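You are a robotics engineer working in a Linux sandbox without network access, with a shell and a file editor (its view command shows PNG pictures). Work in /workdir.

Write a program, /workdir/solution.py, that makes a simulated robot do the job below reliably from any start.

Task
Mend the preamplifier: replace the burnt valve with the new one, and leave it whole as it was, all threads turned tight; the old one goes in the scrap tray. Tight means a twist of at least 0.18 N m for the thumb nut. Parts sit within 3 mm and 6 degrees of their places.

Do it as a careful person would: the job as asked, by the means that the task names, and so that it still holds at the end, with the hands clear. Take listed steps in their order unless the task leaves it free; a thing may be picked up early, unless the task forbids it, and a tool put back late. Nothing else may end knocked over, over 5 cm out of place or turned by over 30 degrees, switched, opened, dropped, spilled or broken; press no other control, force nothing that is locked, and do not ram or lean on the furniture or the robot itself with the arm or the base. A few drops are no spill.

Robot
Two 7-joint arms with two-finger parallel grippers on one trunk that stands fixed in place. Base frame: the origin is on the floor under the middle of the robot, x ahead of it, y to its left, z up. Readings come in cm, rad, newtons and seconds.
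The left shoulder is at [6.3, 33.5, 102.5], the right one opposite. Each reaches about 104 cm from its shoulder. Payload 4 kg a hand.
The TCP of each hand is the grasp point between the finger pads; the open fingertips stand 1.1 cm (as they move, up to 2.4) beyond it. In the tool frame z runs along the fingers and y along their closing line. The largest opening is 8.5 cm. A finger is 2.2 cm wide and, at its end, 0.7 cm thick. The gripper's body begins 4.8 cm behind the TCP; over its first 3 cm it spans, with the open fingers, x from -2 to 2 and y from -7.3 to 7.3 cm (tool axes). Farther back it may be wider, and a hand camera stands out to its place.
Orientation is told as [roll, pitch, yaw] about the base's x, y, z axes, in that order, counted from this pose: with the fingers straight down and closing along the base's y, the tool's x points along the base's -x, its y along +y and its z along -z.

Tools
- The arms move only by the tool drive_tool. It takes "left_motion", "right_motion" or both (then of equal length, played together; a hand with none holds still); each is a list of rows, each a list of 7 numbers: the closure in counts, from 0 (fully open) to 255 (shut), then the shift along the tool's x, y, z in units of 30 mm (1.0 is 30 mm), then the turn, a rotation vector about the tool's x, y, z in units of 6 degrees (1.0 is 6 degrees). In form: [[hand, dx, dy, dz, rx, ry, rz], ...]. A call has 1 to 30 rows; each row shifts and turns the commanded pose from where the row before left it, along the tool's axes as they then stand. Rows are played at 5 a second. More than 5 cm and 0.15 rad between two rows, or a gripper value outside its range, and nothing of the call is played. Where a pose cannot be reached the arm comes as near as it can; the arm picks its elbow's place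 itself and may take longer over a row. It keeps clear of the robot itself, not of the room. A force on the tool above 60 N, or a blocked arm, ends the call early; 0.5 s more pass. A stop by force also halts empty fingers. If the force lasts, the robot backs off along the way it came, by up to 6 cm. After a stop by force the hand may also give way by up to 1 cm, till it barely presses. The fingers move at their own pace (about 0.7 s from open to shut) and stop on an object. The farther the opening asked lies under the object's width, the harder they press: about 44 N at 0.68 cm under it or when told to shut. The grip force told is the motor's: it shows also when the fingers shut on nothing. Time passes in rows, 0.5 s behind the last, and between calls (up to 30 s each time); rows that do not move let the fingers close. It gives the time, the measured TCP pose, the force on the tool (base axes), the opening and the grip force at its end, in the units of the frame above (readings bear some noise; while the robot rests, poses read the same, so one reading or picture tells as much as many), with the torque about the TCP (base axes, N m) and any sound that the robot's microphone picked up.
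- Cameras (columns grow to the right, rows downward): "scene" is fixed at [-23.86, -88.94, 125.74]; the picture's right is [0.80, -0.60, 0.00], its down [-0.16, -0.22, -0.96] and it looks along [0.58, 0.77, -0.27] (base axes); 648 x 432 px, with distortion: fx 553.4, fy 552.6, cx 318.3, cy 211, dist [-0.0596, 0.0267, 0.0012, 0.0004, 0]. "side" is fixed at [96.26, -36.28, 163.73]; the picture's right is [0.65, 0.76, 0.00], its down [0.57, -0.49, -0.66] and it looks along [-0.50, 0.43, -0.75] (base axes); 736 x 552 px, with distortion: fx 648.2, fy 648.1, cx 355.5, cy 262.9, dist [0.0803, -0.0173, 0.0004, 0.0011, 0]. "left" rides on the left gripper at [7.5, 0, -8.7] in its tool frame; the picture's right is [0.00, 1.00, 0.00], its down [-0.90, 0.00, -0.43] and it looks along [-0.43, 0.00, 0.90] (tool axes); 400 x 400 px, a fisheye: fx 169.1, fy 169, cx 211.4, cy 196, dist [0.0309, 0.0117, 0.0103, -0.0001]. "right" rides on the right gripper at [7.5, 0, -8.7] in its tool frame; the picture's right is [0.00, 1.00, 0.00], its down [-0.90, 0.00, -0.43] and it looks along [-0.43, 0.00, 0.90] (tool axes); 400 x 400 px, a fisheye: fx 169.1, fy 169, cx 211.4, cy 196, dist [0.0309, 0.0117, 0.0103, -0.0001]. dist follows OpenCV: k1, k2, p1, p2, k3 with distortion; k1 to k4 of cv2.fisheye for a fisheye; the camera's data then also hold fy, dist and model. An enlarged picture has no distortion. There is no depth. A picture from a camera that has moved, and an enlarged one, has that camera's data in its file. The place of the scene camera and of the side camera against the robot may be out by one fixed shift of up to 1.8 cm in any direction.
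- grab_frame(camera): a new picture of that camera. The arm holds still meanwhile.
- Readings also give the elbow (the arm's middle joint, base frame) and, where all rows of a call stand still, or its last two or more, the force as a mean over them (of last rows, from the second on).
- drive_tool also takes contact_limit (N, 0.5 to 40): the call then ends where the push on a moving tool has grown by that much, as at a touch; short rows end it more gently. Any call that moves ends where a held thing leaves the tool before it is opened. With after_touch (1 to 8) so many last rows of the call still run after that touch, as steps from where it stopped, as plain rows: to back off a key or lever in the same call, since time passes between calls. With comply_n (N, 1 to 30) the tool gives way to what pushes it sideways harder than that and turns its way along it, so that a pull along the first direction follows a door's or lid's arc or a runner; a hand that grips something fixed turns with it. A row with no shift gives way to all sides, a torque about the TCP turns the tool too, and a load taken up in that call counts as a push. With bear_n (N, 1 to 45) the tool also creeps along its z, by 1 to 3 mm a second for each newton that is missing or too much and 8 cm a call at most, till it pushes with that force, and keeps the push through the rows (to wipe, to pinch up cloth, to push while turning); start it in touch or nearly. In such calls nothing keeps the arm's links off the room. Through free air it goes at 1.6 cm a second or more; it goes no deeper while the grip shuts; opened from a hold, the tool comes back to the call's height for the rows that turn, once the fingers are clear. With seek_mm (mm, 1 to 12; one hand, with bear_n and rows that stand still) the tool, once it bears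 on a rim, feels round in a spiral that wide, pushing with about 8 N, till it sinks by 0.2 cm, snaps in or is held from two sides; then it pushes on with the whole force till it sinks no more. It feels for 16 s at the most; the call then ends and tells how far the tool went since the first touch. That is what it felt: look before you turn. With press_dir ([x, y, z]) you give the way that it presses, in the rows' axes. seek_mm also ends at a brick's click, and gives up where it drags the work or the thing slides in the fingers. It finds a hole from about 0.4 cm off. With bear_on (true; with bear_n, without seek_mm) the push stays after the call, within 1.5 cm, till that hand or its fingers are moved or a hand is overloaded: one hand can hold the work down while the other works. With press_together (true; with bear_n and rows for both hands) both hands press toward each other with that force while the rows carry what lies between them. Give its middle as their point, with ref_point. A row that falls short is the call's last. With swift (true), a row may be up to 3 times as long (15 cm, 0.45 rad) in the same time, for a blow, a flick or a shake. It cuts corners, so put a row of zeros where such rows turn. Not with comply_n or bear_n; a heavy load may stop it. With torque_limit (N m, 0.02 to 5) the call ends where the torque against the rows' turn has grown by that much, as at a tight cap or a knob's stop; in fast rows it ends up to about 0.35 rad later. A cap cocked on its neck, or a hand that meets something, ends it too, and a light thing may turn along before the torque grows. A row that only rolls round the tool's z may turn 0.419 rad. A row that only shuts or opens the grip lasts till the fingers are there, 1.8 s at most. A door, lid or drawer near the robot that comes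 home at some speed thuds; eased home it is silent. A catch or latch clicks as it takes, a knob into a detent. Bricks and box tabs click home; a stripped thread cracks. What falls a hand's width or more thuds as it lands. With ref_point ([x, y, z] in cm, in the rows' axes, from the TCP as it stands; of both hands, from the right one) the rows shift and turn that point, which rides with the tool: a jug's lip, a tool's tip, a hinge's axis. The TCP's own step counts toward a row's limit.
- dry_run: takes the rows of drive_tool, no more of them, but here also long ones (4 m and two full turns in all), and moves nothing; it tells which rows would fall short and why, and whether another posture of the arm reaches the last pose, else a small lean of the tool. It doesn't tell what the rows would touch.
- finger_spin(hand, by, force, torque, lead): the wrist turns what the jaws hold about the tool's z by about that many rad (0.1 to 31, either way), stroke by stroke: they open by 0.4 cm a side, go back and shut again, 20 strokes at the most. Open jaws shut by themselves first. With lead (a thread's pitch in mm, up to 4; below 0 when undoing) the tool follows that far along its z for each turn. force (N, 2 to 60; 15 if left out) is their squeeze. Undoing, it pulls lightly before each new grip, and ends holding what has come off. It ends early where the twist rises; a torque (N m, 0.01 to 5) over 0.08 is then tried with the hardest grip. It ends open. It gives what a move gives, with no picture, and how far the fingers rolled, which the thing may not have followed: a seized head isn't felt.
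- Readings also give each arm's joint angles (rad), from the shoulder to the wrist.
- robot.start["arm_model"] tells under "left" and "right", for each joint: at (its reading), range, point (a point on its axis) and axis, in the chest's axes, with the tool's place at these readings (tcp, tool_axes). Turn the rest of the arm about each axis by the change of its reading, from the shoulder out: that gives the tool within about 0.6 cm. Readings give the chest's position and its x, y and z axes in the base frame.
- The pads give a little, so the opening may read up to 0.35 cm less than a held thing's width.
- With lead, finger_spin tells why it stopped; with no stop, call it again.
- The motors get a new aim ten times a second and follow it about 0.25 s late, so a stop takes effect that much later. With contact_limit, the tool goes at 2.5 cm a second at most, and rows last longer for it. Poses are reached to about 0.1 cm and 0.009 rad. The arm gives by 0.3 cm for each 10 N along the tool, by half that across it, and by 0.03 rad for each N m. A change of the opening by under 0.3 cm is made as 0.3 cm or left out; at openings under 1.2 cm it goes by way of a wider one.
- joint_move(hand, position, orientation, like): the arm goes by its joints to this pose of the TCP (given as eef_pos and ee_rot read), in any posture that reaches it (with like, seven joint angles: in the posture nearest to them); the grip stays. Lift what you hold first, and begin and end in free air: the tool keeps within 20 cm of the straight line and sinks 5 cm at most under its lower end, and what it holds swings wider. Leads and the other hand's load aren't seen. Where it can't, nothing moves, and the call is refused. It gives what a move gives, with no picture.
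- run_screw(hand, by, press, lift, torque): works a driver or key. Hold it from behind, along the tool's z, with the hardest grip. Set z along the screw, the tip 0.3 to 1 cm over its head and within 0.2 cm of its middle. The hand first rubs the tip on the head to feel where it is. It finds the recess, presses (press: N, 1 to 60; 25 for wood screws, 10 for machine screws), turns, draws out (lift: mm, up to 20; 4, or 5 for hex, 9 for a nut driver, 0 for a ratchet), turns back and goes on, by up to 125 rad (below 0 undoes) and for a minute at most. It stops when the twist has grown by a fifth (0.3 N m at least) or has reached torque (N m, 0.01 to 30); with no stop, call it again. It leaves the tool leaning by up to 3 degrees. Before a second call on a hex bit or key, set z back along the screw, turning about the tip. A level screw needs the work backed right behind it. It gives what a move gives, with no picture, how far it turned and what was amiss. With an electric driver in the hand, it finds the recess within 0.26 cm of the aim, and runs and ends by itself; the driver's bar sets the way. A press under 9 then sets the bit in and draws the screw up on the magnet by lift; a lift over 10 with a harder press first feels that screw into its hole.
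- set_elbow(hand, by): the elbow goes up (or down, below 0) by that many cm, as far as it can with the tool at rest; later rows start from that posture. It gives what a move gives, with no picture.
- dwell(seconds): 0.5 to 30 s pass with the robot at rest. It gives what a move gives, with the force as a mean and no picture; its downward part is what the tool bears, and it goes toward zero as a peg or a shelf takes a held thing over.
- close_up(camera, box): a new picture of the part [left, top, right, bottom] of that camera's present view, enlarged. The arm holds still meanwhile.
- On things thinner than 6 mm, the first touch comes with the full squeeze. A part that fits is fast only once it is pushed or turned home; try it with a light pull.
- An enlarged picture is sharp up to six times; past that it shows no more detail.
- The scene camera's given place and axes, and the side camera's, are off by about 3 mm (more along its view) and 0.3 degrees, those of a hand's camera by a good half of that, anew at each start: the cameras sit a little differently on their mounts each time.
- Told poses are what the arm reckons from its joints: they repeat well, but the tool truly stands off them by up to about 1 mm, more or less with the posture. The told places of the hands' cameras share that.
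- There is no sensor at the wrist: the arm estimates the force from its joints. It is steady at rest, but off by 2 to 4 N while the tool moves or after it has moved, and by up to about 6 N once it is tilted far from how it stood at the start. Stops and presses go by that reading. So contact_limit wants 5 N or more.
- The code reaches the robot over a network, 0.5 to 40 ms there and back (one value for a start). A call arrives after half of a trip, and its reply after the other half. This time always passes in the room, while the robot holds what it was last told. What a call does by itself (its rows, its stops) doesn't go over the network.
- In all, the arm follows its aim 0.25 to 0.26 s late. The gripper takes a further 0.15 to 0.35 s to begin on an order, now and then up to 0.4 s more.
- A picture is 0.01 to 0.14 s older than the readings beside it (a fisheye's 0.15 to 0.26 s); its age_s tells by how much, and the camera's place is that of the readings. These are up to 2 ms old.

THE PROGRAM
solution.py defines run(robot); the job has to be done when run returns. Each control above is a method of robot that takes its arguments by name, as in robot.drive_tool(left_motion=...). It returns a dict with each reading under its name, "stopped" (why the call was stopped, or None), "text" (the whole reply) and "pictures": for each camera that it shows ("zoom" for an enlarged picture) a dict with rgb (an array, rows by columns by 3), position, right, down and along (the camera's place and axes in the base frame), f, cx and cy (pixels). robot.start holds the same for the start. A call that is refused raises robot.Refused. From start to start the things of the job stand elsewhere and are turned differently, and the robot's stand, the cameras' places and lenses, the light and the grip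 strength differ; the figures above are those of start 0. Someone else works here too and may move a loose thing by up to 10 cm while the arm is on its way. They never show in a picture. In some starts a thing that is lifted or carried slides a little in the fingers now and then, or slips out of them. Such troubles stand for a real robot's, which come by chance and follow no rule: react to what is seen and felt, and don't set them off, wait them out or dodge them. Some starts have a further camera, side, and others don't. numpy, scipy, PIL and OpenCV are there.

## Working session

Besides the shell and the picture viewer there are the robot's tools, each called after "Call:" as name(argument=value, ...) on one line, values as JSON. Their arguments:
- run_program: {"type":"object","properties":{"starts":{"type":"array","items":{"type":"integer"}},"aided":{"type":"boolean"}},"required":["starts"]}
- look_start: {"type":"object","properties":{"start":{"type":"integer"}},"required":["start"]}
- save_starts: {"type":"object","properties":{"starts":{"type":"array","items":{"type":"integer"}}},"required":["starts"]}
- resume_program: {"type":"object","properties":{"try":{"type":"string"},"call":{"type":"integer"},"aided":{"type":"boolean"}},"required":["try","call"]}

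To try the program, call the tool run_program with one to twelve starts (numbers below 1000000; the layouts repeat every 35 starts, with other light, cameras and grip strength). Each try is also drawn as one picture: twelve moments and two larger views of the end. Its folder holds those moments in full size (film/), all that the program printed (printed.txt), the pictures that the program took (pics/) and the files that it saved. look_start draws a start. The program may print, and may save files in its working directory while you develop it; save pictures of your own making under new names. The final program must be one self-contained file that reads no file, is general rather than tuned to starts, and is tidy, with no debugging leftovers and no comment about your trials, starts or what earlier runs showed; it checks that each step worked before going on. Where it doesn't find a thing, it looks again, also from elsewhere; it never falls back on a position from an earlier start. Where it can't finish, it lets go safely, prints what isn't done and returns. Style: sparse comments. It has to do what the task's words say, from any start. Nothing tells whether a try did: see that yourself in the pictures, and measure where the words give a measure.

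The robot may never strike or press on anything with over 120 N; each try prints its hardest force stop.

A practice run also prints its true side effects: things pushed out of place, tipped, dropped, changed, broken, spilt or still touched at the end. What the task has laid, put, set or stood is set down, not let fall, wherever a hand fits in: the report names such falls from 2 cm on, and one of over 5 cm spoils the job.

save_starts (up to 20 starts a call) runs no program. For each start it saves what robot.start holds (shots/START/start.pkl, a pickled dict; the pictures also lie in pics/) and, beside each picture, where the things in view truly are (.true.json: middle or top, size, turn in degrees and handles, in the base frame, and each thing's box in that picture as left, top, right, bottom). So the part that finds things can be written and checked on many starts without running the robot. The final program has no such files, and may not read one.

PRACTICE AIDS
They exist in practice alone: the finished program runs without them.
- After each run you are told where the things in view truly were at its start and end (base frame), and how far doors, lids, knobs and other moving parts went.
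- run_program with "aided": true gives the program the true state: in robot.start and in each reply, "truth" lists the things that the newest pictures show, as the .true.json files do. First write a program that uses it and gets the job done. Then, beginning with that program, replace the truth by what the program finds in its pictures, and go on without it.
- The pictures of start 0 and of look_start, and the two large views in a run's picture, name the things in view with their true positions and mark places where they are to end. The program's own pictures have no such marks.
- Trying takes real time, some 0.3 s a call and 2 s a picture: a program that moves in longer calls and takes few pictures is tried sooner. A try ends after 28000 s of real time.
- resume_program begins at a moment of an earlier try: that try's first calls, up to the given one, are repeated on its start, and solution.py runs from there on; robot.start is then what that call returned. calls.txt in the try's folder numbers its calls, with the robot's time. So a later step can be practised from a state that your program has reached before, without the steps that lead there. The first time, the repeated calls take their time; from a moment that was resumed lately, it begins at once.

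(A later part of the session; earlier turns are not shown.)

View /workdir/dev/v1.png

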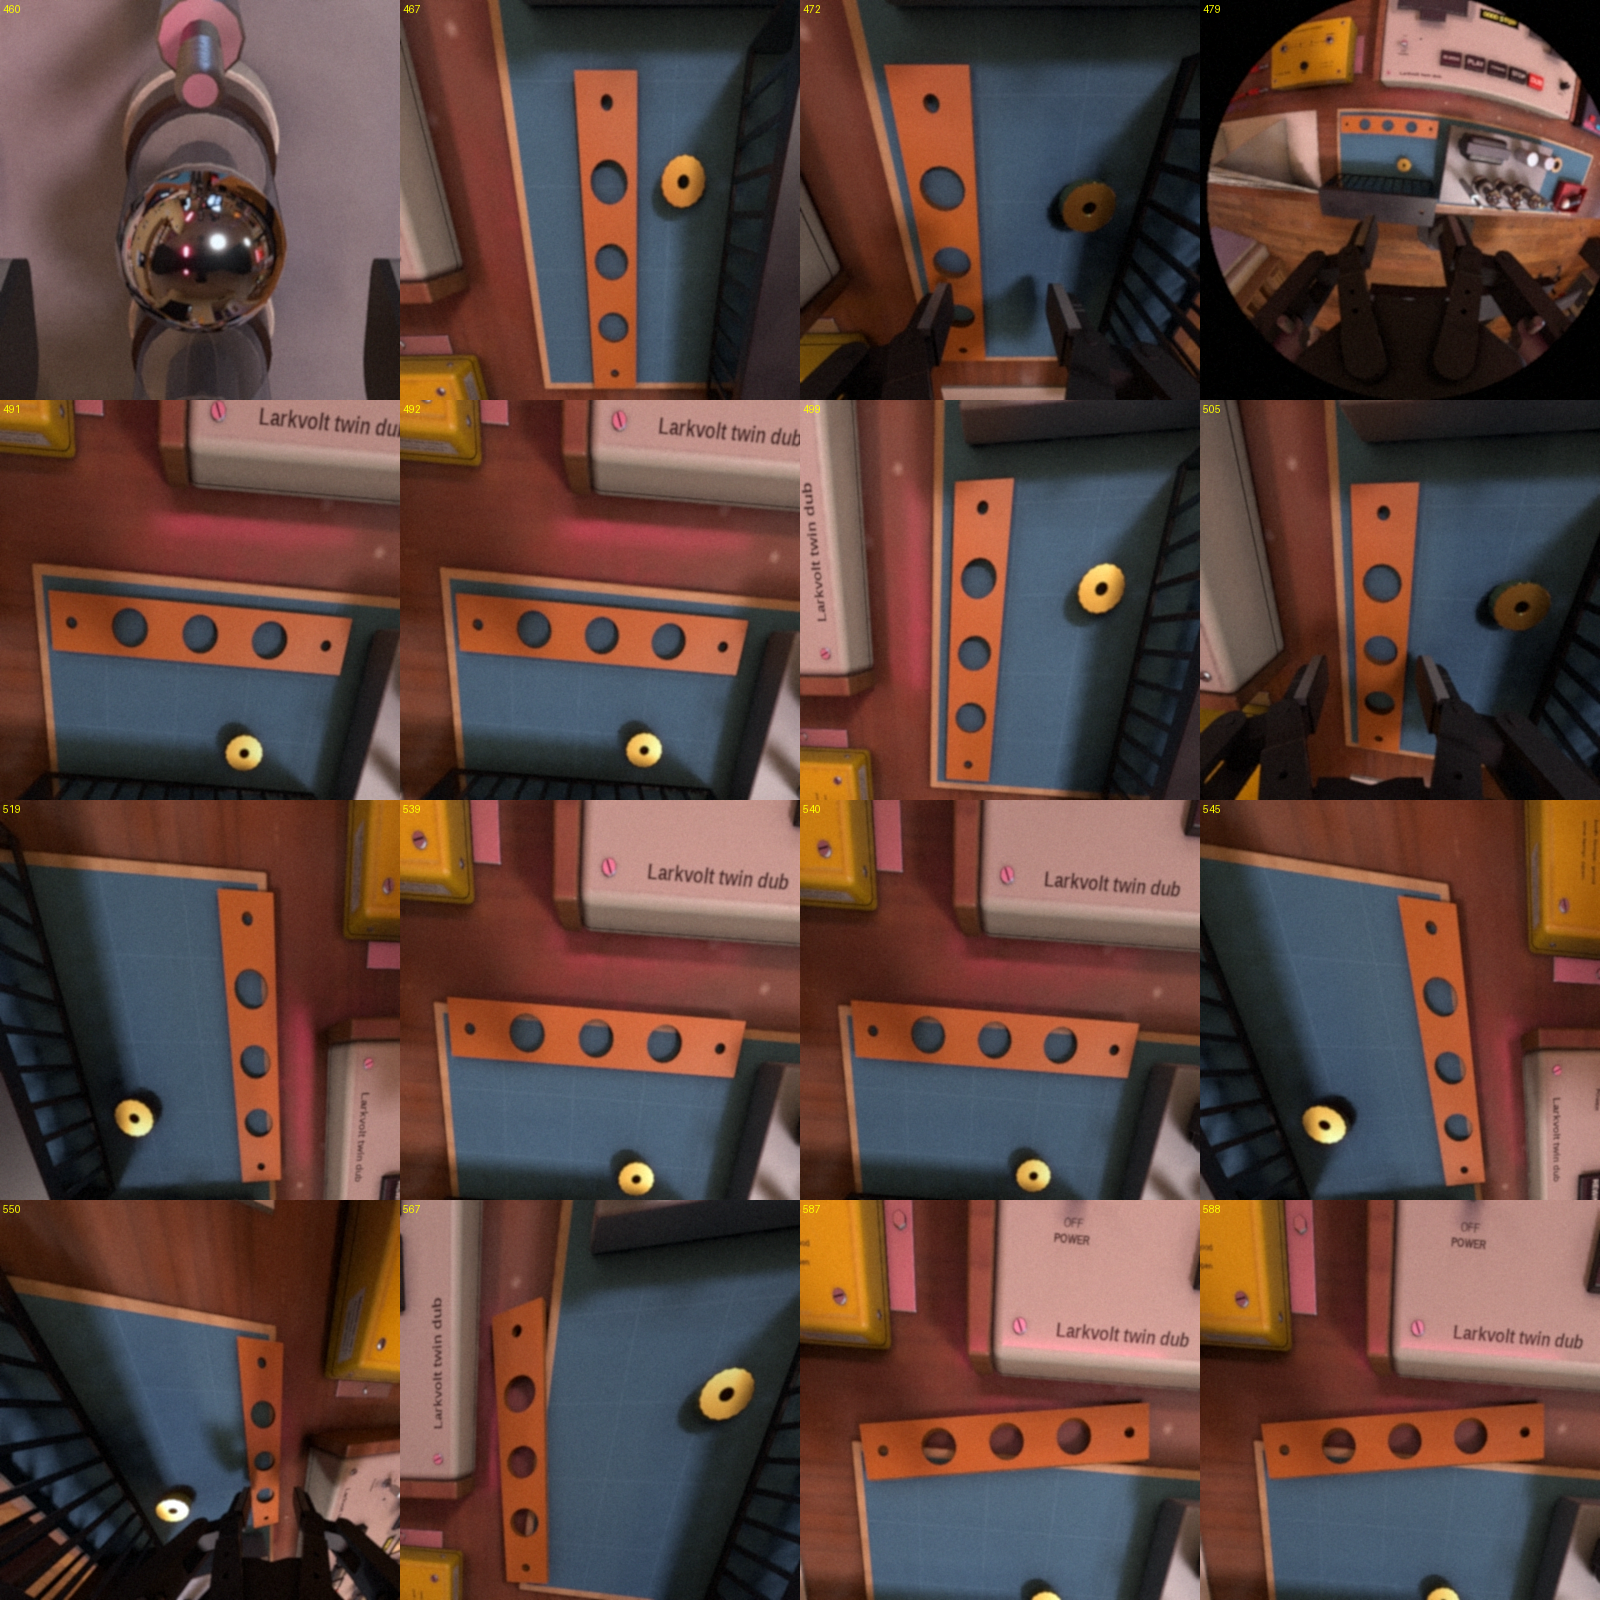

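View /workdir/dev/v.png

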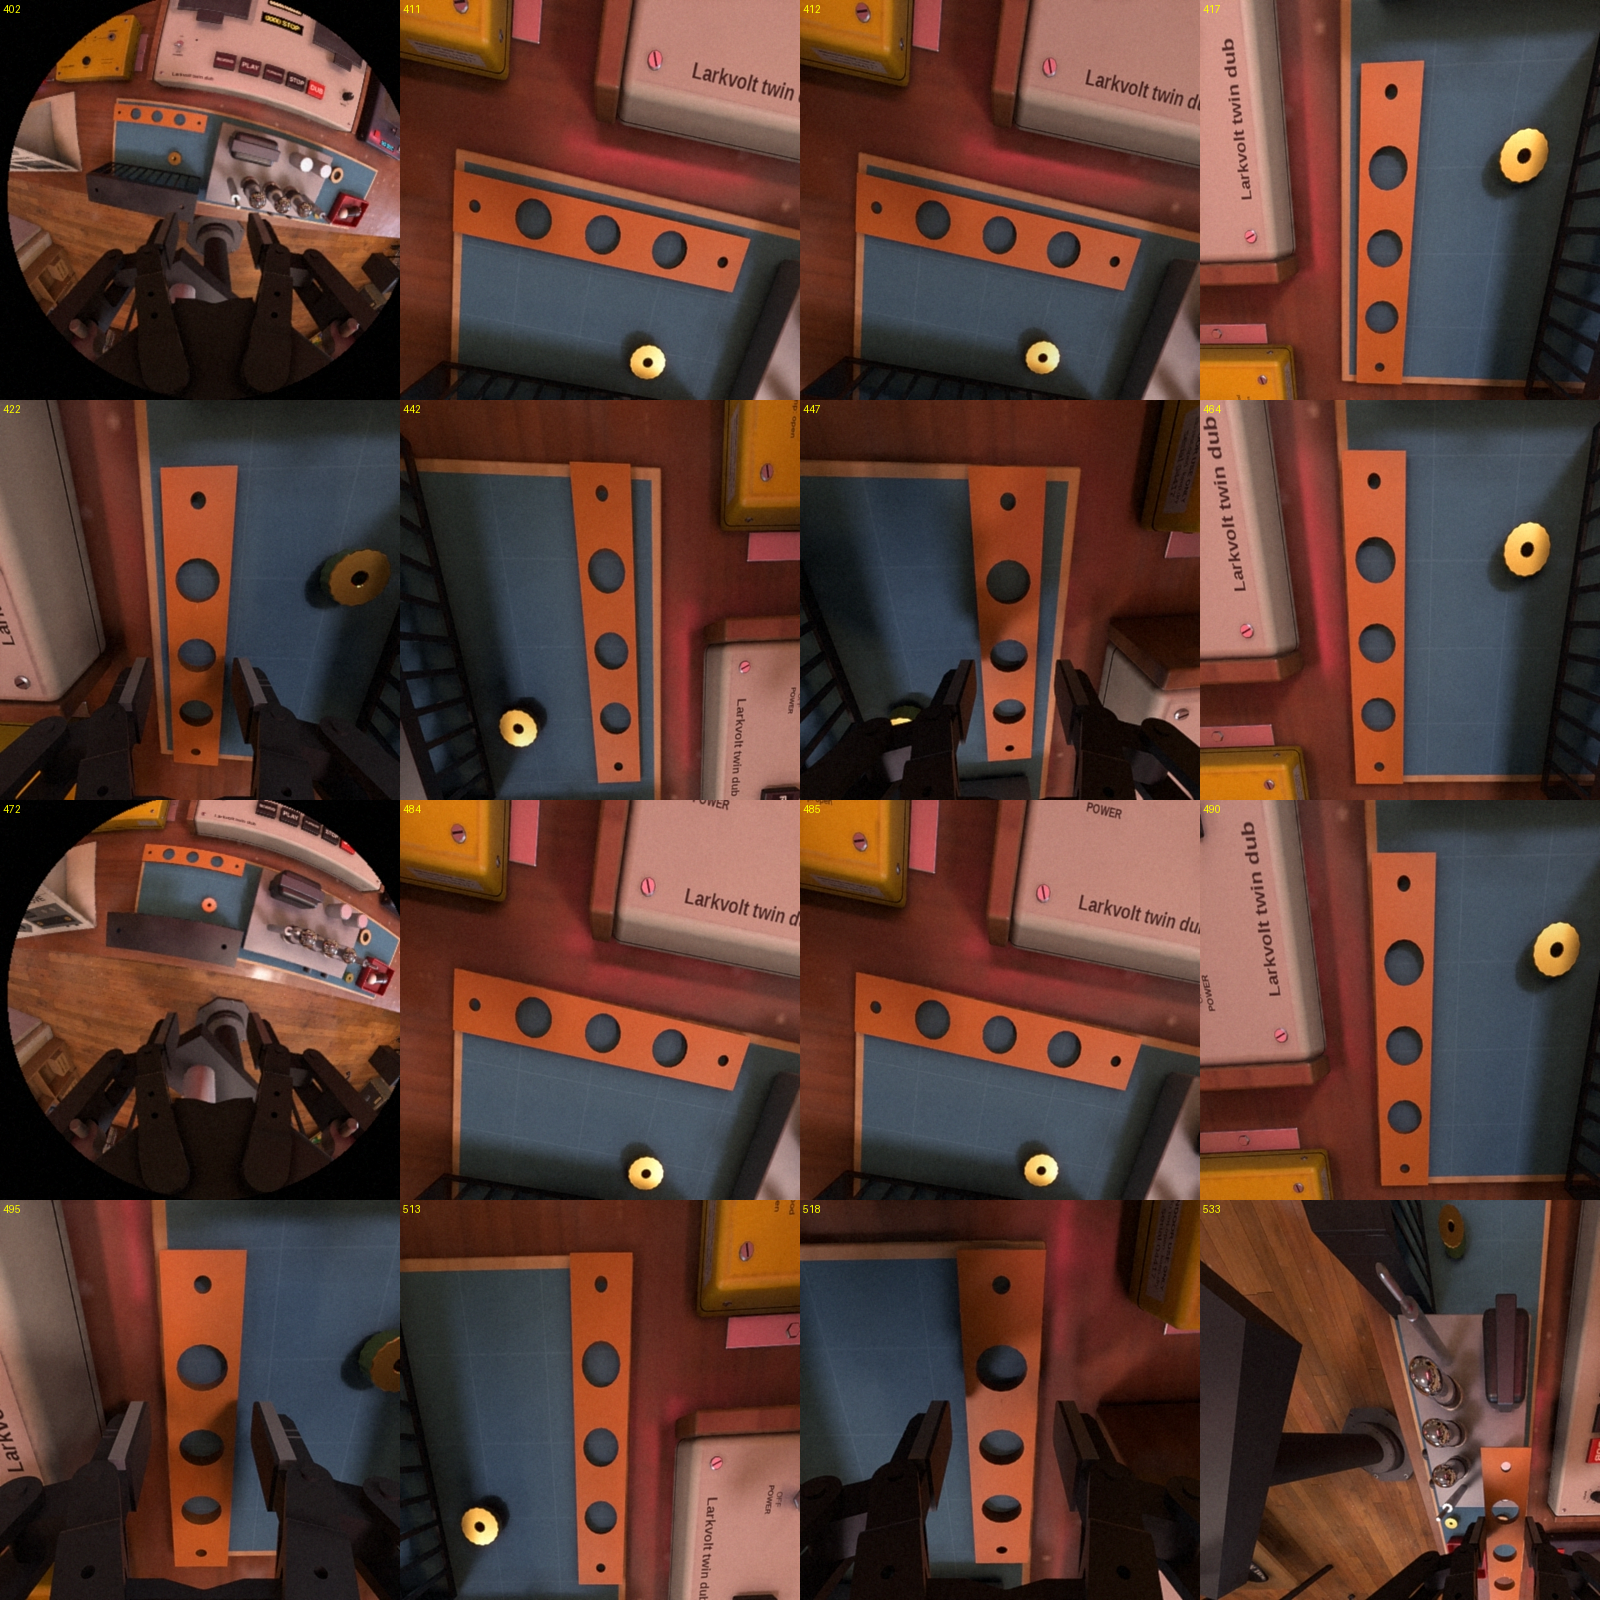

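```bash
cd /workdir && md5sum solution.py final_v8.py && wc -l src/*.py && cat src/50_bench.py
```

```text
6fcf79e74ca1155342a826480b3cd248  solution.py
6fcf79e74ca1155342a826480b3cd248  final_v8.py
   96 src/10_base.py
   86 src/20_view.py
  122 src/30_shapes.py
  115 src/35_fit.py
  181 src/40_arm.py
   26 src/45_board.py
  487 src/50_bench.py
  420 src/60_job.py
 1533 total


class Part:
    """A loose part. `rise` is the TCP's height over its top in the grip, `home` its place in the amplifier,
    `spots` are places for it on the mat, and `tilts` the angles at which it can come to rest."""
    tipped = staticmethod(pitched)

    def __init__(self, name, outline, size, rise=0.0, home=None, spots=(), tilts=(0,)):
        self.name, self.outline, self.size, self.rise = name, outline, size, rise
        self.home, self.spots, self.tilts = home, spots, tilts
        self.round, self.thin = size[0] == size[1], size[2] < 2
        self.corners = block((-size[0] / 2, size[0] / 2), (-size[1] / 2, size[1] / 2), (-size[2], 0))
        self.seated, self.pose, self.in_hand = home is not None, None, None
        self.cramped, self.failed_grips = False, []

    @property
    def lying(self):
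        return self.pose[2, 2] < 0.9

    @property
    def girth(self):
        return self.size[1]

    @property
    def opening(self):
        return min(self.girth + (0.9 if self.cramped else 1.8 if self.girth < 5 else 3), FULL_OPENING)

    def resting(self, point, heading, tilt=0.0):
        T = yawed(heading) @ self.tipped(tilt)
        corners = apply(T, self.corners)
        return pose(point - (*corners.mean(0)[:2], corners[:, 2].min())) @ T

    def clamped(self, in_hand):
        """How the part sits in the hand once the pads have squared and centred it."""
        if not self.round:
            face = in_hand[:3, abs(in_hand[1, :3]).argmax()]
            in_hand = pose(R=turn(np.cross(face, (0, np.sign(face[1]), 0)))) @ in_hand
        return shift(y=-apply(in_hand, (0, 0, -self.size[2] / 2))[1]) @ in_hand

    def sightings(self, view, T, reach, spin, count=4):
        """Where a picture shows the part near T and at T's height: poses, shares and lines of sight."""
        frame = level(T)
        outline, span = moved(self.outline, inv(frame) @ T), np.array([reach, reach, 0, 0, 0, spin])
        for found, share in matches(view, outline, frame, span, span + (0, 0, 0.4, 0, 0, 0), count):
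            ray = (found[:3, 3] - view.eye) / (found[2, 3] - view.eye[2])
            yield shift(*ray * (T - found)[2, 3]) @ found @ inv(frame) @ T, share, ray


class Nut(Part):
    def __init__(self, side, x, spots):
        super().__init__(f'{side} nut', nut_outline, (2.6, 2.6, 1.6), 0.7, shift(x, 0, NUT_TOP), spots,
                         (0, 0.75, np.pi / 2, np.pi))
        self.corners = np.vstack([block((-r, r), (-r, r), [z]) for r, z in ((1.25, 0), (1.25, -1.1), (0.68, -1.6))])

    @staticmethod
    def freed(view, T, reach):
        """A fit that may also tilt the nut."""
        slack = np.array([0.5, 0.5, 0.8, 0.2, 0.2, 0.2])
        found, share = refine([view], moved(nut_outline, pose(R=T[:3, :3])), pose(T[:3, 3]), slack, reach, np.zeros(6))
        return found @ pose(R=T[:3, :3]), share

    def pose_at(self, view, spot):
        """How a nut lies at a spot, if there is one: at one of its tilts, or else caught on something."""
        def support(fit):
            return fit[1] * np.sqrt(len(nut_outline(apply(inv(fit[0]), view.eye))))

        def summit(T):
            return 0.8 * (T[2, 2] - 1) * UP

        def brassy(T):
            rgb, _ = view.colours(plane(pose(apply(T, -0.55 * UP)), *[np.linspace(-0.8, 0.8, 15)] * 2))
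            return np.percentile((rgb[..., 1] + 20) / (rgb[..., 2] + 20), 75) > 1.28

        fits = [next(self.sightings(view, self.resting(spot, 0, tilt), 2.0, np.pi * (0 < tilt < np.pi), 8))[:2]
                for tilt in self.tilts]
        T, share = max(fits, key=support)
        if share > 0.82:
            return T
        attitudes = [yawed(heading) @ pitched(tilt) for tilt in np.linspace(0, np.pi, 8)
                     for heading in np.linspace(0, 2 * np.pi, int(1 + 12 * np.sin(tilt)), endpoint=False)]
        for T, _ in strongest(fits, 2):
            fits += [self.freed(view, pose(apply(T, summit(T))) @ R @ pose(-summit(R)), 12.0) for R in attitudes]
        fits = [self.freed(view, T, 6.0) for T, _ in strongest(fits, 12)]
        return max((fit for fit in fits if fit[1] > 0.8 and brassy(fit[0])), key=support, default=[None])[0]


class Bar(Part):
    """The clamp bar counts as lying when it stands on its long edge. Let go at one of its tilts, it falls flat."""
    tipped = staticmethod(rolled)

    def __init__(self):
        super().__init__('clamp bar', bar_outline, (19, 3.4, 0.8), 1.35, shift(z=BAR_TOP),
                         ((-24, 5.8), (-24, 7.6), (-24, 9.2), (-24, -5)), (np.pi / 2 - 0.4, np.pi / 2 + 0.4))

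    @property
    def lying(self):
        return self.pose[2, 1] > abs(self.pose[2, 2])

    @property
    def girth(self):
        return self.size[2 if self.lying else 1]

    def fit(self, views, guesses):
        """The bar's pose in several pictures, and its share, from guesses at its axis.

        Lying flat or on edge is likelier than any other roll."""
        def best(axis, rolls, shifts, loose):
            slack = np.array([2, 1, 1, loose, 0.1, 0.1])
            return max((refine(views, bar_outline, axis @ rolled(roll) @ shift(x, 0, 0.4), slack, 6.0, np.zeros(6))
                        for roll in np.radians(rolls) for x in shifts), key=lambda fit: fit[1])

        found = []
        rough = [best(axis, (0, 45, 90, 135), shifts, 0.3) for axis, shifts in guesses]
        for T, _ in strongest(rough, 5):
            x, y, z = T[:3, 0]
            axis = pose(apply(T, -0.4 * UP)) @ yawed(np.arctan2(y, x)) @ pitched(-np.arcsin(z))
            for rolls, loose, doubt in (((0, 90), 0.01, 0), (range(20, 180, 20), 0.15, 0.02)):
                T, share = best(axis, rolls, [0], loose)
                found.append((self.likeliest(T), share - doubt))
        return strongest(found, 1)[0]

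    def likeliest(self, T):
        """Of the four poses that look like T, the one that faces up and runs the way the bar did."""
        flips = np.eye(4), rolled(np.pi), pitched(np.pi), yawed(np.pi)
        alike = [T @ shift(z=-0.4) @ flip @ shift(z=0.4) for flip in flips]
        return max(alike, key=lambda T: T[2, 1] + T[2, 2] + T[:3, 0] @ self.pose[:3, 0])


class Bench:
    """What stands where, and the looking that keeps this up to date."""

    def __init__(self, robot):
        readings = dict(robot.start)
        self.arms = [Arm(robot, readings, side) for side in ('left', 'right')]
        self.arm = self.amp = self.board = self.burnt = self.missing = None
        self.turns, self.searched = itertools.cycle((-1.0, 1.0, 0.0)), []
        left, right = ((-19.5, 1.2), (-28.5, 1.2)), ((17, -4.5), (25, 7.5), (31, 7.5))
        self.nuts = [Nut('left', -STUD_X, left + right), Nut('right', STUD_X, right + left)]
        self.cage = Part('cage', cage_outline, (21, 5.6, 8.95), -1.6, shift(z=CAGE_TOP), ((-24, -4.8), (-24, 7)))
        self.bar = Bar()
        *self.valves, self.new = [Part('valve', valve_outline, (2.8, 2.8, 7.8), -1.6, home, tilts=(0, np.pi / 2))
                                  for home in [shift(x, 0, VALVE_TOP) for x in SOCKET_X] + [None]]
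        self.new.name = 'new valve'
        self.tray = Part('tray', tray_outline, (11.5, 8.5, 3.0))
        self.parts = [*self.nuts, self.cage, self.bar, *self.valves, self.new, self.tray]

    def place_amplifier(self, T):
        self.amp = T
        for part in self.parts:
            if part.seated:
                part.pose = T @ part.home

    def stud(self, nut):
        return self.amp @ shift(nut.home[0, 3], 0, STUD_TOP)

    def amplifier_outline(self):
        boxes = [((-10.3, 5, 4), (-2.2, 9.4, 9.2)), ((1.6, 5.5, 4), (4.4, 8.3, 9)), ((6.1, 5.5, 4), (8.9, 8.3, 9)),
                 ((-8.8, -1.5, 4), (8.8, 1.5, VALVE_TOP))]
        pieces = [moved(nut_outline, nut.home) if nut.seated else moved(stud_outline, inv(self.amp) @ self.stud(nut))
                  for nut in self.nuts]
        covers = [part for part in (self.cage, self.bar) if part.seated][:1]
        boxes += [apply(cover.home, cover.corners)[[0, -1]] + ((-0.2,), (0.2,)) for cover in covers]
        pieces += [moved(part.outline, part.home) for part in covers or (*self.valves, self.new) if part.seated]
        return joined(behind(chassis_outline, boxes), *pieces)

    def obstacles(self, but, behind=0):
        """Upright boxes, each as the pose of its top and its half sizes; beside the board, room is left for others."""
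        boxes = [(self.amp @ shift(x, y, z), half) for x, y, z, *half in (
            (0, 2.5, DECK_TOP, 12, 7.5), (5.25, -5.6, 3, 3.2, 0.7), (-6.25, 7.2, 9.3, 4.1, 2.2),
            (5.25, 6.9, 9, 3.7, 1.5), (-STUD_X, 0, STUD_TOP, 0.6, 0.6), (STUD_X, 0, STUD_TOP, 0.6, 0.6))]
        boxes += [(self.board @ shift(x, y, z), half) for x, y, z, *half in (
            (17.5, 6.4, 1.4, 2, 2), (0, 33.5 + behind, 7, 80, 20), (-59, 12, 30, 20, 20))]
        boxes += [(self.tray.pose @ shift(s * x, s * y), half)
                  for x, y, *half in ((5.6, 0, 0.15, 4.25), (0, 4.1, 5.75, 0.15)) for s in (-1, 1)]
        for part in self.parts:
            if part not in (but, self.tray):
                corners = apply(inv(level(part.pose)) @ part.pose, part.corners)
                low, high = corners.min(0), corners.max(0)
                boxes.append((level(part.pose) @ shift(*(low + high)[:2] / 2, high[2]), (high - low)[:2] / 2))
        return np.array([inv(T) for T, _ in boxes]), np.array([(*half, 0) for _, half in boxes])

    @staticmethod
    def beyond(points, obstacles):
        """How far each point lies outside each box, along the box's axes."""
        frames, halves = obstacles
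        local = points.reshape(-1, 3) @ frames[:, :3, :3].transpose(0, 2, 1) + frames[:, None, :3, 3]
        local[..., :2] = abs(local[..., :2])
        return local - halves[:, None]

    def clearance(self, points, obstacles):
        return self.beyond(points, obstacles).max(2).min()

    def floor(self, points):
        """Height of the board, or of the table beside it, under the points."""
        outside = abs(apply(inv(self.board @ shift(y=BOARD_Y)), points)[..., :2]) > (34, 10)
        return self.amp[2, 3] - 0.9 * outside.any(-1)

    def grounded(self, points, obstacles):
        """The points, moved up or down onto whatever is there."""
        beyond = self.beyond(points * (1, 1, 0), obstacles)
        tops = np.where(beyond[..., :2].max(2) < 0, -beyond[..., 2], self.floor(points).ravel()).max(0)
        return points * (1, 1, 0) + tops.reshape(*points.shape[:-1], 1) * UP

    def raised(self, T, part=None, grip=None):
        """T, lifted till the hand and its load pass over everything on the board."""
        points = hand_points(3.0)
        part = part or (self.arm and self.arm.load)
        if part:
            points = np.vstack([points, apply(part.in_hand if grip is None else inv(grip), part.corners)])
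        tops = [apply(cover.pose, cover.corners)[:, 2].max() for cover in (self.cage, self.bar) if cover is not part]
        return lifted(T, max(0, max(self.amp[2, 3] + NUT_TOP, *tops) + 1.6 - apply(T, points)[:, 2].min()))

    def rise(self):
        self.arm.go(self.raised(self.arm.pose))

    def overhead(self, T):
        return self.arm.within_reach(lifted(T, self.amp[2, 3] + 37 - T[2, 3]))

    @staticmethod
    def rest_pose(arm):
        place = arm.shoulder + (44, 6 * np.sign(arm.shoulder[1]), 13)
        return pose(place) @ hand(-np.sign(arm.shoulder[1]))

    def retire(self):
        if self.arm:
            self.rise()
            self.arm.go(self.overhead(self.arm.pose), leeway=4)
            self.arm.swing(self.rest_pose(self.arm))
            self.arm = None

    def travel(self, arm, T):
        """Take a hand to T by way of the free air over the board."""
        if arm is not self.arm:
            self.retire()
            self.arm = arm
            arm.go(self.overhead(T), leeway=4)
        if np.hypot(*(T - arm.pose)[:2, 3]) > 1.5 or gap(T, arm.pose)[1] > 0.12:
            self.rise()
            arm.go(self.raised(T))
        (arm.go if self.raised(T)[2, 3] < T[2, 3] + 0.5 else arm.ease)(T)

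    def nearest_arm(self, point):
        return min(self.arms, key=lambda arm: (not arm.calibrated, np.linalg.norm(point - arm.shoulder)))

    @staticmethod
    def viewpoint(arm, point, height, turned=0.0, lean=0.0):
        return arm.within_reach(pose(point + UP * height) @ hand(arm.outward(point) + turned, lean))

    def camera_over(self, arm, T, point):
        """Take a hand, turned like T, to where its camera is over a point, but not past the board's left end."""
        T = self.raised(T)
        T = shift(*(point - (T @ arm.mount)[:3, 3])[:2]) @ T
        T = shift(*self.amp[:3, 0] * max(0, -30 - (inv(self.amp) @ T)[0, 3])) @ T
        self.travel(arm, arm.within_reach(T, 72))

    def find_amplifier(self):
        """Find the board in whole pictures, then the amplifier from near by."""
        views = [arm.look() for arm in self.arms] + [self.arms[0].look('scene')]
        for arm in self.arms:
            arm.swing(self.rest_pose(arm))
        self.arm = None
        for guess in board_guesses(views):
            self.place_amplifier(guess)
            arm = self.nearest_arm(guess[:3, 3])
            self.travel(arm, self.viewpoint(arm, guess[:3, 3], 29, np.sign(-arm.shoulder[1])))
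            if self.fit_amplifier((3, 3, 2, 0, 0, 0.1)):
                return
        raise Trouble('the amplifier was not found')

    def fit_amplifier(self, span):
        outline = self.amplifier_outline()
        T, share = matches(self.arm.close_up(outline, self.amp, span[0]), outline, self.amp, span)[0]
        if share > 0.55:
            self.place_amplifier(T)
        return share > 0.55

    def sight_amplifier(self):
        return self.fit_amplifier((1, 1, 0.01, 0, 0, 0.03)) or self.fit_amplifier((11, 11, 0.01, 0, 0, 0.5))

    def calibrate(self, arm):
        """Work out how the hand's camera sits on its mount, from the nuts as seen from several sides."""
        seen = []
        for turned, lean, height in ((-2.1, 0, 22), (-0.7, 0.35, 22), (0, 0, 27), (0.7, -0.35, 22), (2.1, 0, 22)):
            self.travel(arm, self.viewpoint(arm, self.amp[:3, 3], height, turned, lean))
            for k, nut in enumerate(self.nuts):
                view = arm.close_up(nut_outline, nut.pose)
                T, share, _ = next(nut.sightings(view, nut.pose, 0.9, 0))
                if share > 0.5:
                    seen.append((view.picture, k, view.project(T[:3, 3])))

        def misses(x):
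            places = x[6:].reshape(2, 3)
            angles = [(View(picture, x[:6]).project(places[k]) - pixel) / picture['f'] for picture, k, pixel in seen]
            way = places[1] - places[0]
            return np.r_[np.ravel(angles) / 0.0015, x[:3] / 0.15, x[3:6] / 0.0025,
                         (np.linalg.norm(way) - 2 * STUD_X) / 0.02, way[2] / 0.02]

        guess = np.concatenate([np.zeros(6)] + [nut.pose[:3, 3] for nut in self.nuts])
        fit = least_squares(misses, guess, loss='soft_l1', x_scale='jac')
        left, right = fit.x[6:].reshape(2, 3)
        if len(seen) < 6 or np.median(abs(fit.fun)) > 1.5:
            raise Trouble('the nuts were not seen well')
        arm.error, arm.calibrated = fit.x[:6], True
        self.place_amplifier(pose((left + right) / 2 - NUT_TOP * UP) @ yawed(np.arctan2(*(right - left)[1::-1])))

    def survey(self):
        if not (self.arm and self.fit_amplifier((3, 3, 2, 0, 0, 0.1))):
            self.find_amplifier()
        middle = self.amp[:3, 3]
        for arm in sorted(self.arms, key=lambda arm: arm is not self.arm):
            if not arm.calibrated and np.hypot(*(middle - arm.shoulder)[:2]) < 84:
                self.calibrate(arm)
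        self.board = self.amp
        self.new.pose, self.tray.pose = self.board @ shift(17.5, 6.4, 7.9), self.board @ shift(27.2, -1.6, 3.0)

    def sight(self, part, reach=1.0, need=0.55):
        """Look for a part near its last place; gives the line of sight if it is there."""
        view = self.arm.close_up(part.outline, part.pose, reach + 0.3)
        spin = 0 if part.round and abs(part.pose[2, 2]) > 0.9 else reach / (2 if part.thin and part.round else 10)
        T, share, ray = next(part.sightings(view, part.pose, reach, spin))
        if share > need:
            part.pose = T
            return ray
        return None

    def locate(self, arm, part, grip):
        """Look at a part from straight above and on the hand's way to it; tells whether it is near its last place."""
        before, sights = part.pose, []
        tool = before @ grip
        self.camera_over(arm, tool if tool[2, 2] < -0.9 else self.viewpoint(arm, before[:3, 3], 5), before[:3, 3])
        arm.jaws(part.opening)
        while (ray := self.sight(part)) is not None:
            if gap(before, part.pose)[0] > 0.9:
                return False
            sights.append((part.pose[:3, 3], ray))
            if len(sights) == 2:
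                (first, steep), (second, slant) = sights
                climb = (first - second) @ (slant - steep) / (np.sum((slant - steep) ** 2) + 0.01)
                part.pose = shift(*climb * slant[:2], climb * (abs(climb) > 0.2)) @ part.pose
                return abs(climb) < 0.7
            self.travel(arm, lifted(part.pose @ grip, max(3.4 - part.rise, 2.5)))
        self.hunt(part)
        return False

    def spots_near(self, nut, middle):
        """Places round a point where something of a nut's size stands out, the likeliest first."""
        x = apply(inv(self.board), middle)[0]
        points = plane(self.board, x + np.arange(-20, 20, 0.25), np.arange(-16, 16, 0.25))
        points = self.grounded(points, self.obstacles(nut))
        rgb, visible = self.arm.look().colours(points + UP)
        score = spottiness(rgb, 9) * visible / (1 + (np.linalg.norm((points - middle)[..., :2], axis=2) / 10) ** 2)
        for other in {*self.nuts, self.new} - {nut}:
            score *= np.linalg.norm((points - other.pose[:3, 3])[..., :2], axis=2) > 2
        peaks = (score == maximum_filter(score, 15)) & (score > 0.05)
        return points[peaks][np.argsort(-score[peaks])]

    def nut_sightings(self, nut, middle):
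        """Poses of a nut near a point, from close looks at whatever stands out there."""
        fresh = [spot for spot in self.spots_near(nut, middle)
                 if all(np.hypot(*(spot - old)[:2]) > 1.5 for old in self.searched)]
        for spot in fresh[:3]:
            self.searched.append(spot)
            self.camera_over(self.arm, self.viewpoint(self.arm, spot, 5), spot)
            T = nut.pose_at(self.arm.close_up(nut_outline, nut.resting(spot, 0), 2.0), spot)
            if T is not None:
                yield T

    def views_round(self, middle):
        """Pictures of a point from three sides."""
        for angle in yaw_of(self.arm.pose) + np.radians((0, 120, 240)):
            T = self.viewpoint(self.arm, middle * (1, 1, 0), self.amp[2, 3] + 25)
            self.camera_over(self.arm, T, middle + 11 * yawed(angle)[:3, 0])
            yield self.arm.look()

    def cage_sightings(self, cage, middle):
        """Poses of the cage near a point, at whatever height and slant it has come to rest."""
        views, guesses = list(self.views_round(middle)), []
        for view, height in itertools.product(views, (0, 3, 6, 9, BAR_TOP)):
            T = cage.resting(middle * (1, 1, 0) + (self.amp[2, 3] + height) * UP, yaw_of(self.board))
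            guesses += cage.sightings(view, T, 13, np.pi / 2)
        slack = np.array([2, 2, 2, 0.3, 0.2, 0.1])
        fits = [refine(views, cage_outline, T @ pitched(tilt), slack, 8.0, np.zeros(6))
                for T, _, _ in strongest(guesses, 30) for tilt in (0, 0.25, -0.25, 0.5, -0.5)]
        fits = [refine(views, cage_outline, T, slack, 5.0, np.zeros(6)) for T, _ in strongest(fits, 5)]
        return [T @ yawed(np.pi * (T[:3, 0] @ self.amp[:3, 0] < 0)) for T, share in strongest(fits, 1) if share > 0.6]

    def bar_sightings(self, bar, middle):
        """Poses of the bar near a point, however it lies."""
        arm, views = self.arm, list(self.views_round(middle))
        xs = apply(inv(self.board), middle)[0] + np.arange(-20, 20, 0.6)
        points = np.vstack([plane(self.board, xs, np.arange(-14, 26, 0.6), z) for z in np.arange(-0.6, 16, 0.6)])
        guesses = [(axis, (-3, -1.5, 0, 1.5, 3)) for axis in orange_lines(views, points, bar.size[0])]
        for view, tilt in itertools.product(views, (0, np.pi / 2)):
            T = bar.resting(middle * (1, 1, 0) + self.amp[2, 3] * UP, yaw_of(self.board), tilt)
            guesses += [(level(T @ shift(z=-0.4)), [0]) for T, _, _ in bar.sightings(view, T, 13, np.pi / 2, 6)]
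        T, share = bar.fit(views, guesses)
        if share > 0.6:
            aside = 6 * T[2, 1] * np.sign(T[:2, 2] @ (arm.shoulder - T[:3, 3])[:2])
            self.camera_over(arm, self.viewpoint(arm, T[:3, 3], 12), T[:3, 3] + aside * T[:3, 2])
            T, share, _ = next(bar.sightings(arm.close_up(bar_outline, T), T, 1.0, 0.1))
            if share > 0.78:
                yield T

    def wide_sightings(self, part, middle):
        """Poses at which a valve's or the tray's outline fits round a point, the best first."""
        view = self.arm.close_up(part.outline, shift(*middle[:2], self.amp[2, 3] + part.size[2]), 13)
        on_deck, found = part.round and np.hypot(*(middle - self.amp[:3, 3])[:2]) < 18, []
        for height, tilt in itertools.product((0, DECK_TOP)[:1 + on_deck], part.tilts):
            T = part.resting(middle * (1, 1, 0) + UP * (self.amp[2, 3] + height), yaw_of(part.pose), tilt)
            for spin in (np.pi * (tilt > 0),) if part.round else (0.2, np.pi / 2):
                found += part.sightings(view, T, 13, spin, 8)
        return [T for T, share, _ in strongest(found, 8) if share > 0.5]

    def hunt(self, part):
        """Search for a part round its last place, from several sides, and then all along the board."""
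        if part.seated:
            self.camera_over(self.arm, self.viewpoint(self.arm, self.amp[:3, 3], 20), self.amp[:3, 3])
            if self.sight_amplifier() and part.round and self.sight(part) is not None:
                return
        last, self.searched = part.pose, []
        finders = {self.cage: self.cage_sightings, self.bar: self.bar_sightings}
        finder = self.nut_sightings if part in self.nuts else finders.get(part, self.wide_sightings)
        spots = [last[:3, 3]] * 2 + [apply(self.board, (x, -2, 0)) for x in (-28, -14, 0, 14, 28, 44)]
        for spot, turned in zip(spots, self.turns):
            arm = self.arm if self.arm.load else self.nearest_arm(spot)
            self.camera_over(arm, self.viewpoint(arm, spot * (1, 1, 0), self.amp[2, 3] + 20, turned), spot)
            for T in finder(part, spot):
                part.pose = T
                taken = part.round and self.clearance(apply(T, part.corners.mean(0)), self.obstacles(part)) < -0.4
                if not taken and self.sight(part, need=0.78 if part is self.cage else 0.65) is not None:
                    part.seated = False
                    return
            part.pose = last
        raise Trouble(f'the {part.name} was not found')

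    def sight_load(self):
        """Measure how the load sits in the fingers. Sideways it is taken to have stayed, unless it has clearly slid."""
        arm, part = self.arm, self.arm.load
        view = arm.close_up(moved(part.outline, part.in_hand), arm.pose, 0.8, of_load=True)
        for _ in range(6):
            for sideways in (0.5, 0.08):
                span, slack = (1, 0.15, 1, 0, 0.2, 0), (sideways, 0.12, 0.4, 0.004, 0.08, 0.004)
                T, share = matches(view, moved(part.outline, part.in_hand), arm.pose, span, slack)[0]
                if abs((inv(arm.pose) @ T)[0, 3]) > 0.25:
                    break
            if share < 0.45:
                return
            part.in_hand = inv(arm.pose) @ T @ part.in_hand
            if gap(T, arm.pose)[0] < 0.25:
                return

    def sight_target(self, outline, T):
        """The exact place of a stud or a socket."""
        view = self.arm.close_up(outline, T, 0.5)
        found, share = matches(view, outline, T, (0.2, 0.2, 0, 0, 0, 0), (0.15, 0.15, 0.01, 0, 0, 0))[0]
        return found if share > 0.5 else T

    def find_burnt_valve(self):
        """The burnt valve's top is milky; a sound one's is a mirror and full of contrast."""
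        arm = self.nearest_arm(self.amp[:3, 3])
        for turned in (1.0, -1.0, 0.0):
            self.travel(arm, self.viewpoint(arm, self.amp[:3, 3], 21, turned * np.sign(-arm.shoulder[1])))
            if not self.sight_amplifier():
                continue
            view = arm.close_up(lambda eye: rectangle(12, 3, VALVE_TOP), self.amp)
            contrasts = []
            for valve in self.valves:
                disc = plane(valve.pose, *[np.linspace(-0.7, 0.7, 25)] * 2, -1.2)
                low, high = np.percentile(view.colours(disc)[0].sum(-1) + 10, (15, 85))
                contrasts.append(np.log(high / low))
            first, second, _ = np.argsort(contrasts)
            if contrasts[first] < 0.65 * contrasts[second]:
                self.burnt = self.valves[first]
                self.burnt.name, self.burnt.outline, self.new.home = 'burnt valve', burnt_outline, self.burnt.home
                return
        raise Trouble('no valve looks burnt')

    def sight_tray(self, T):
        self.camera_over(self.arm, T, self.tray.pose[:3, 3])
        if self.sight(self.tray, 2.0) is None:
            self.hunt(self.tray)

    def tray_is_filled(self):
        self.sight_tray(self.viewpoint(self.arm, self.tray.pose[:3, 3], 15))
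        view = self.arm.close_up(tray_outline, self.tray.pose)
        rgb, visible = view.colours(plane(self.tray.pose, np.linspace(-4.5, 4.5, 40), np.linspace(-3, 3, 30), -1.5))
        return redness(rgb)[visible].mean() < 0.85
```

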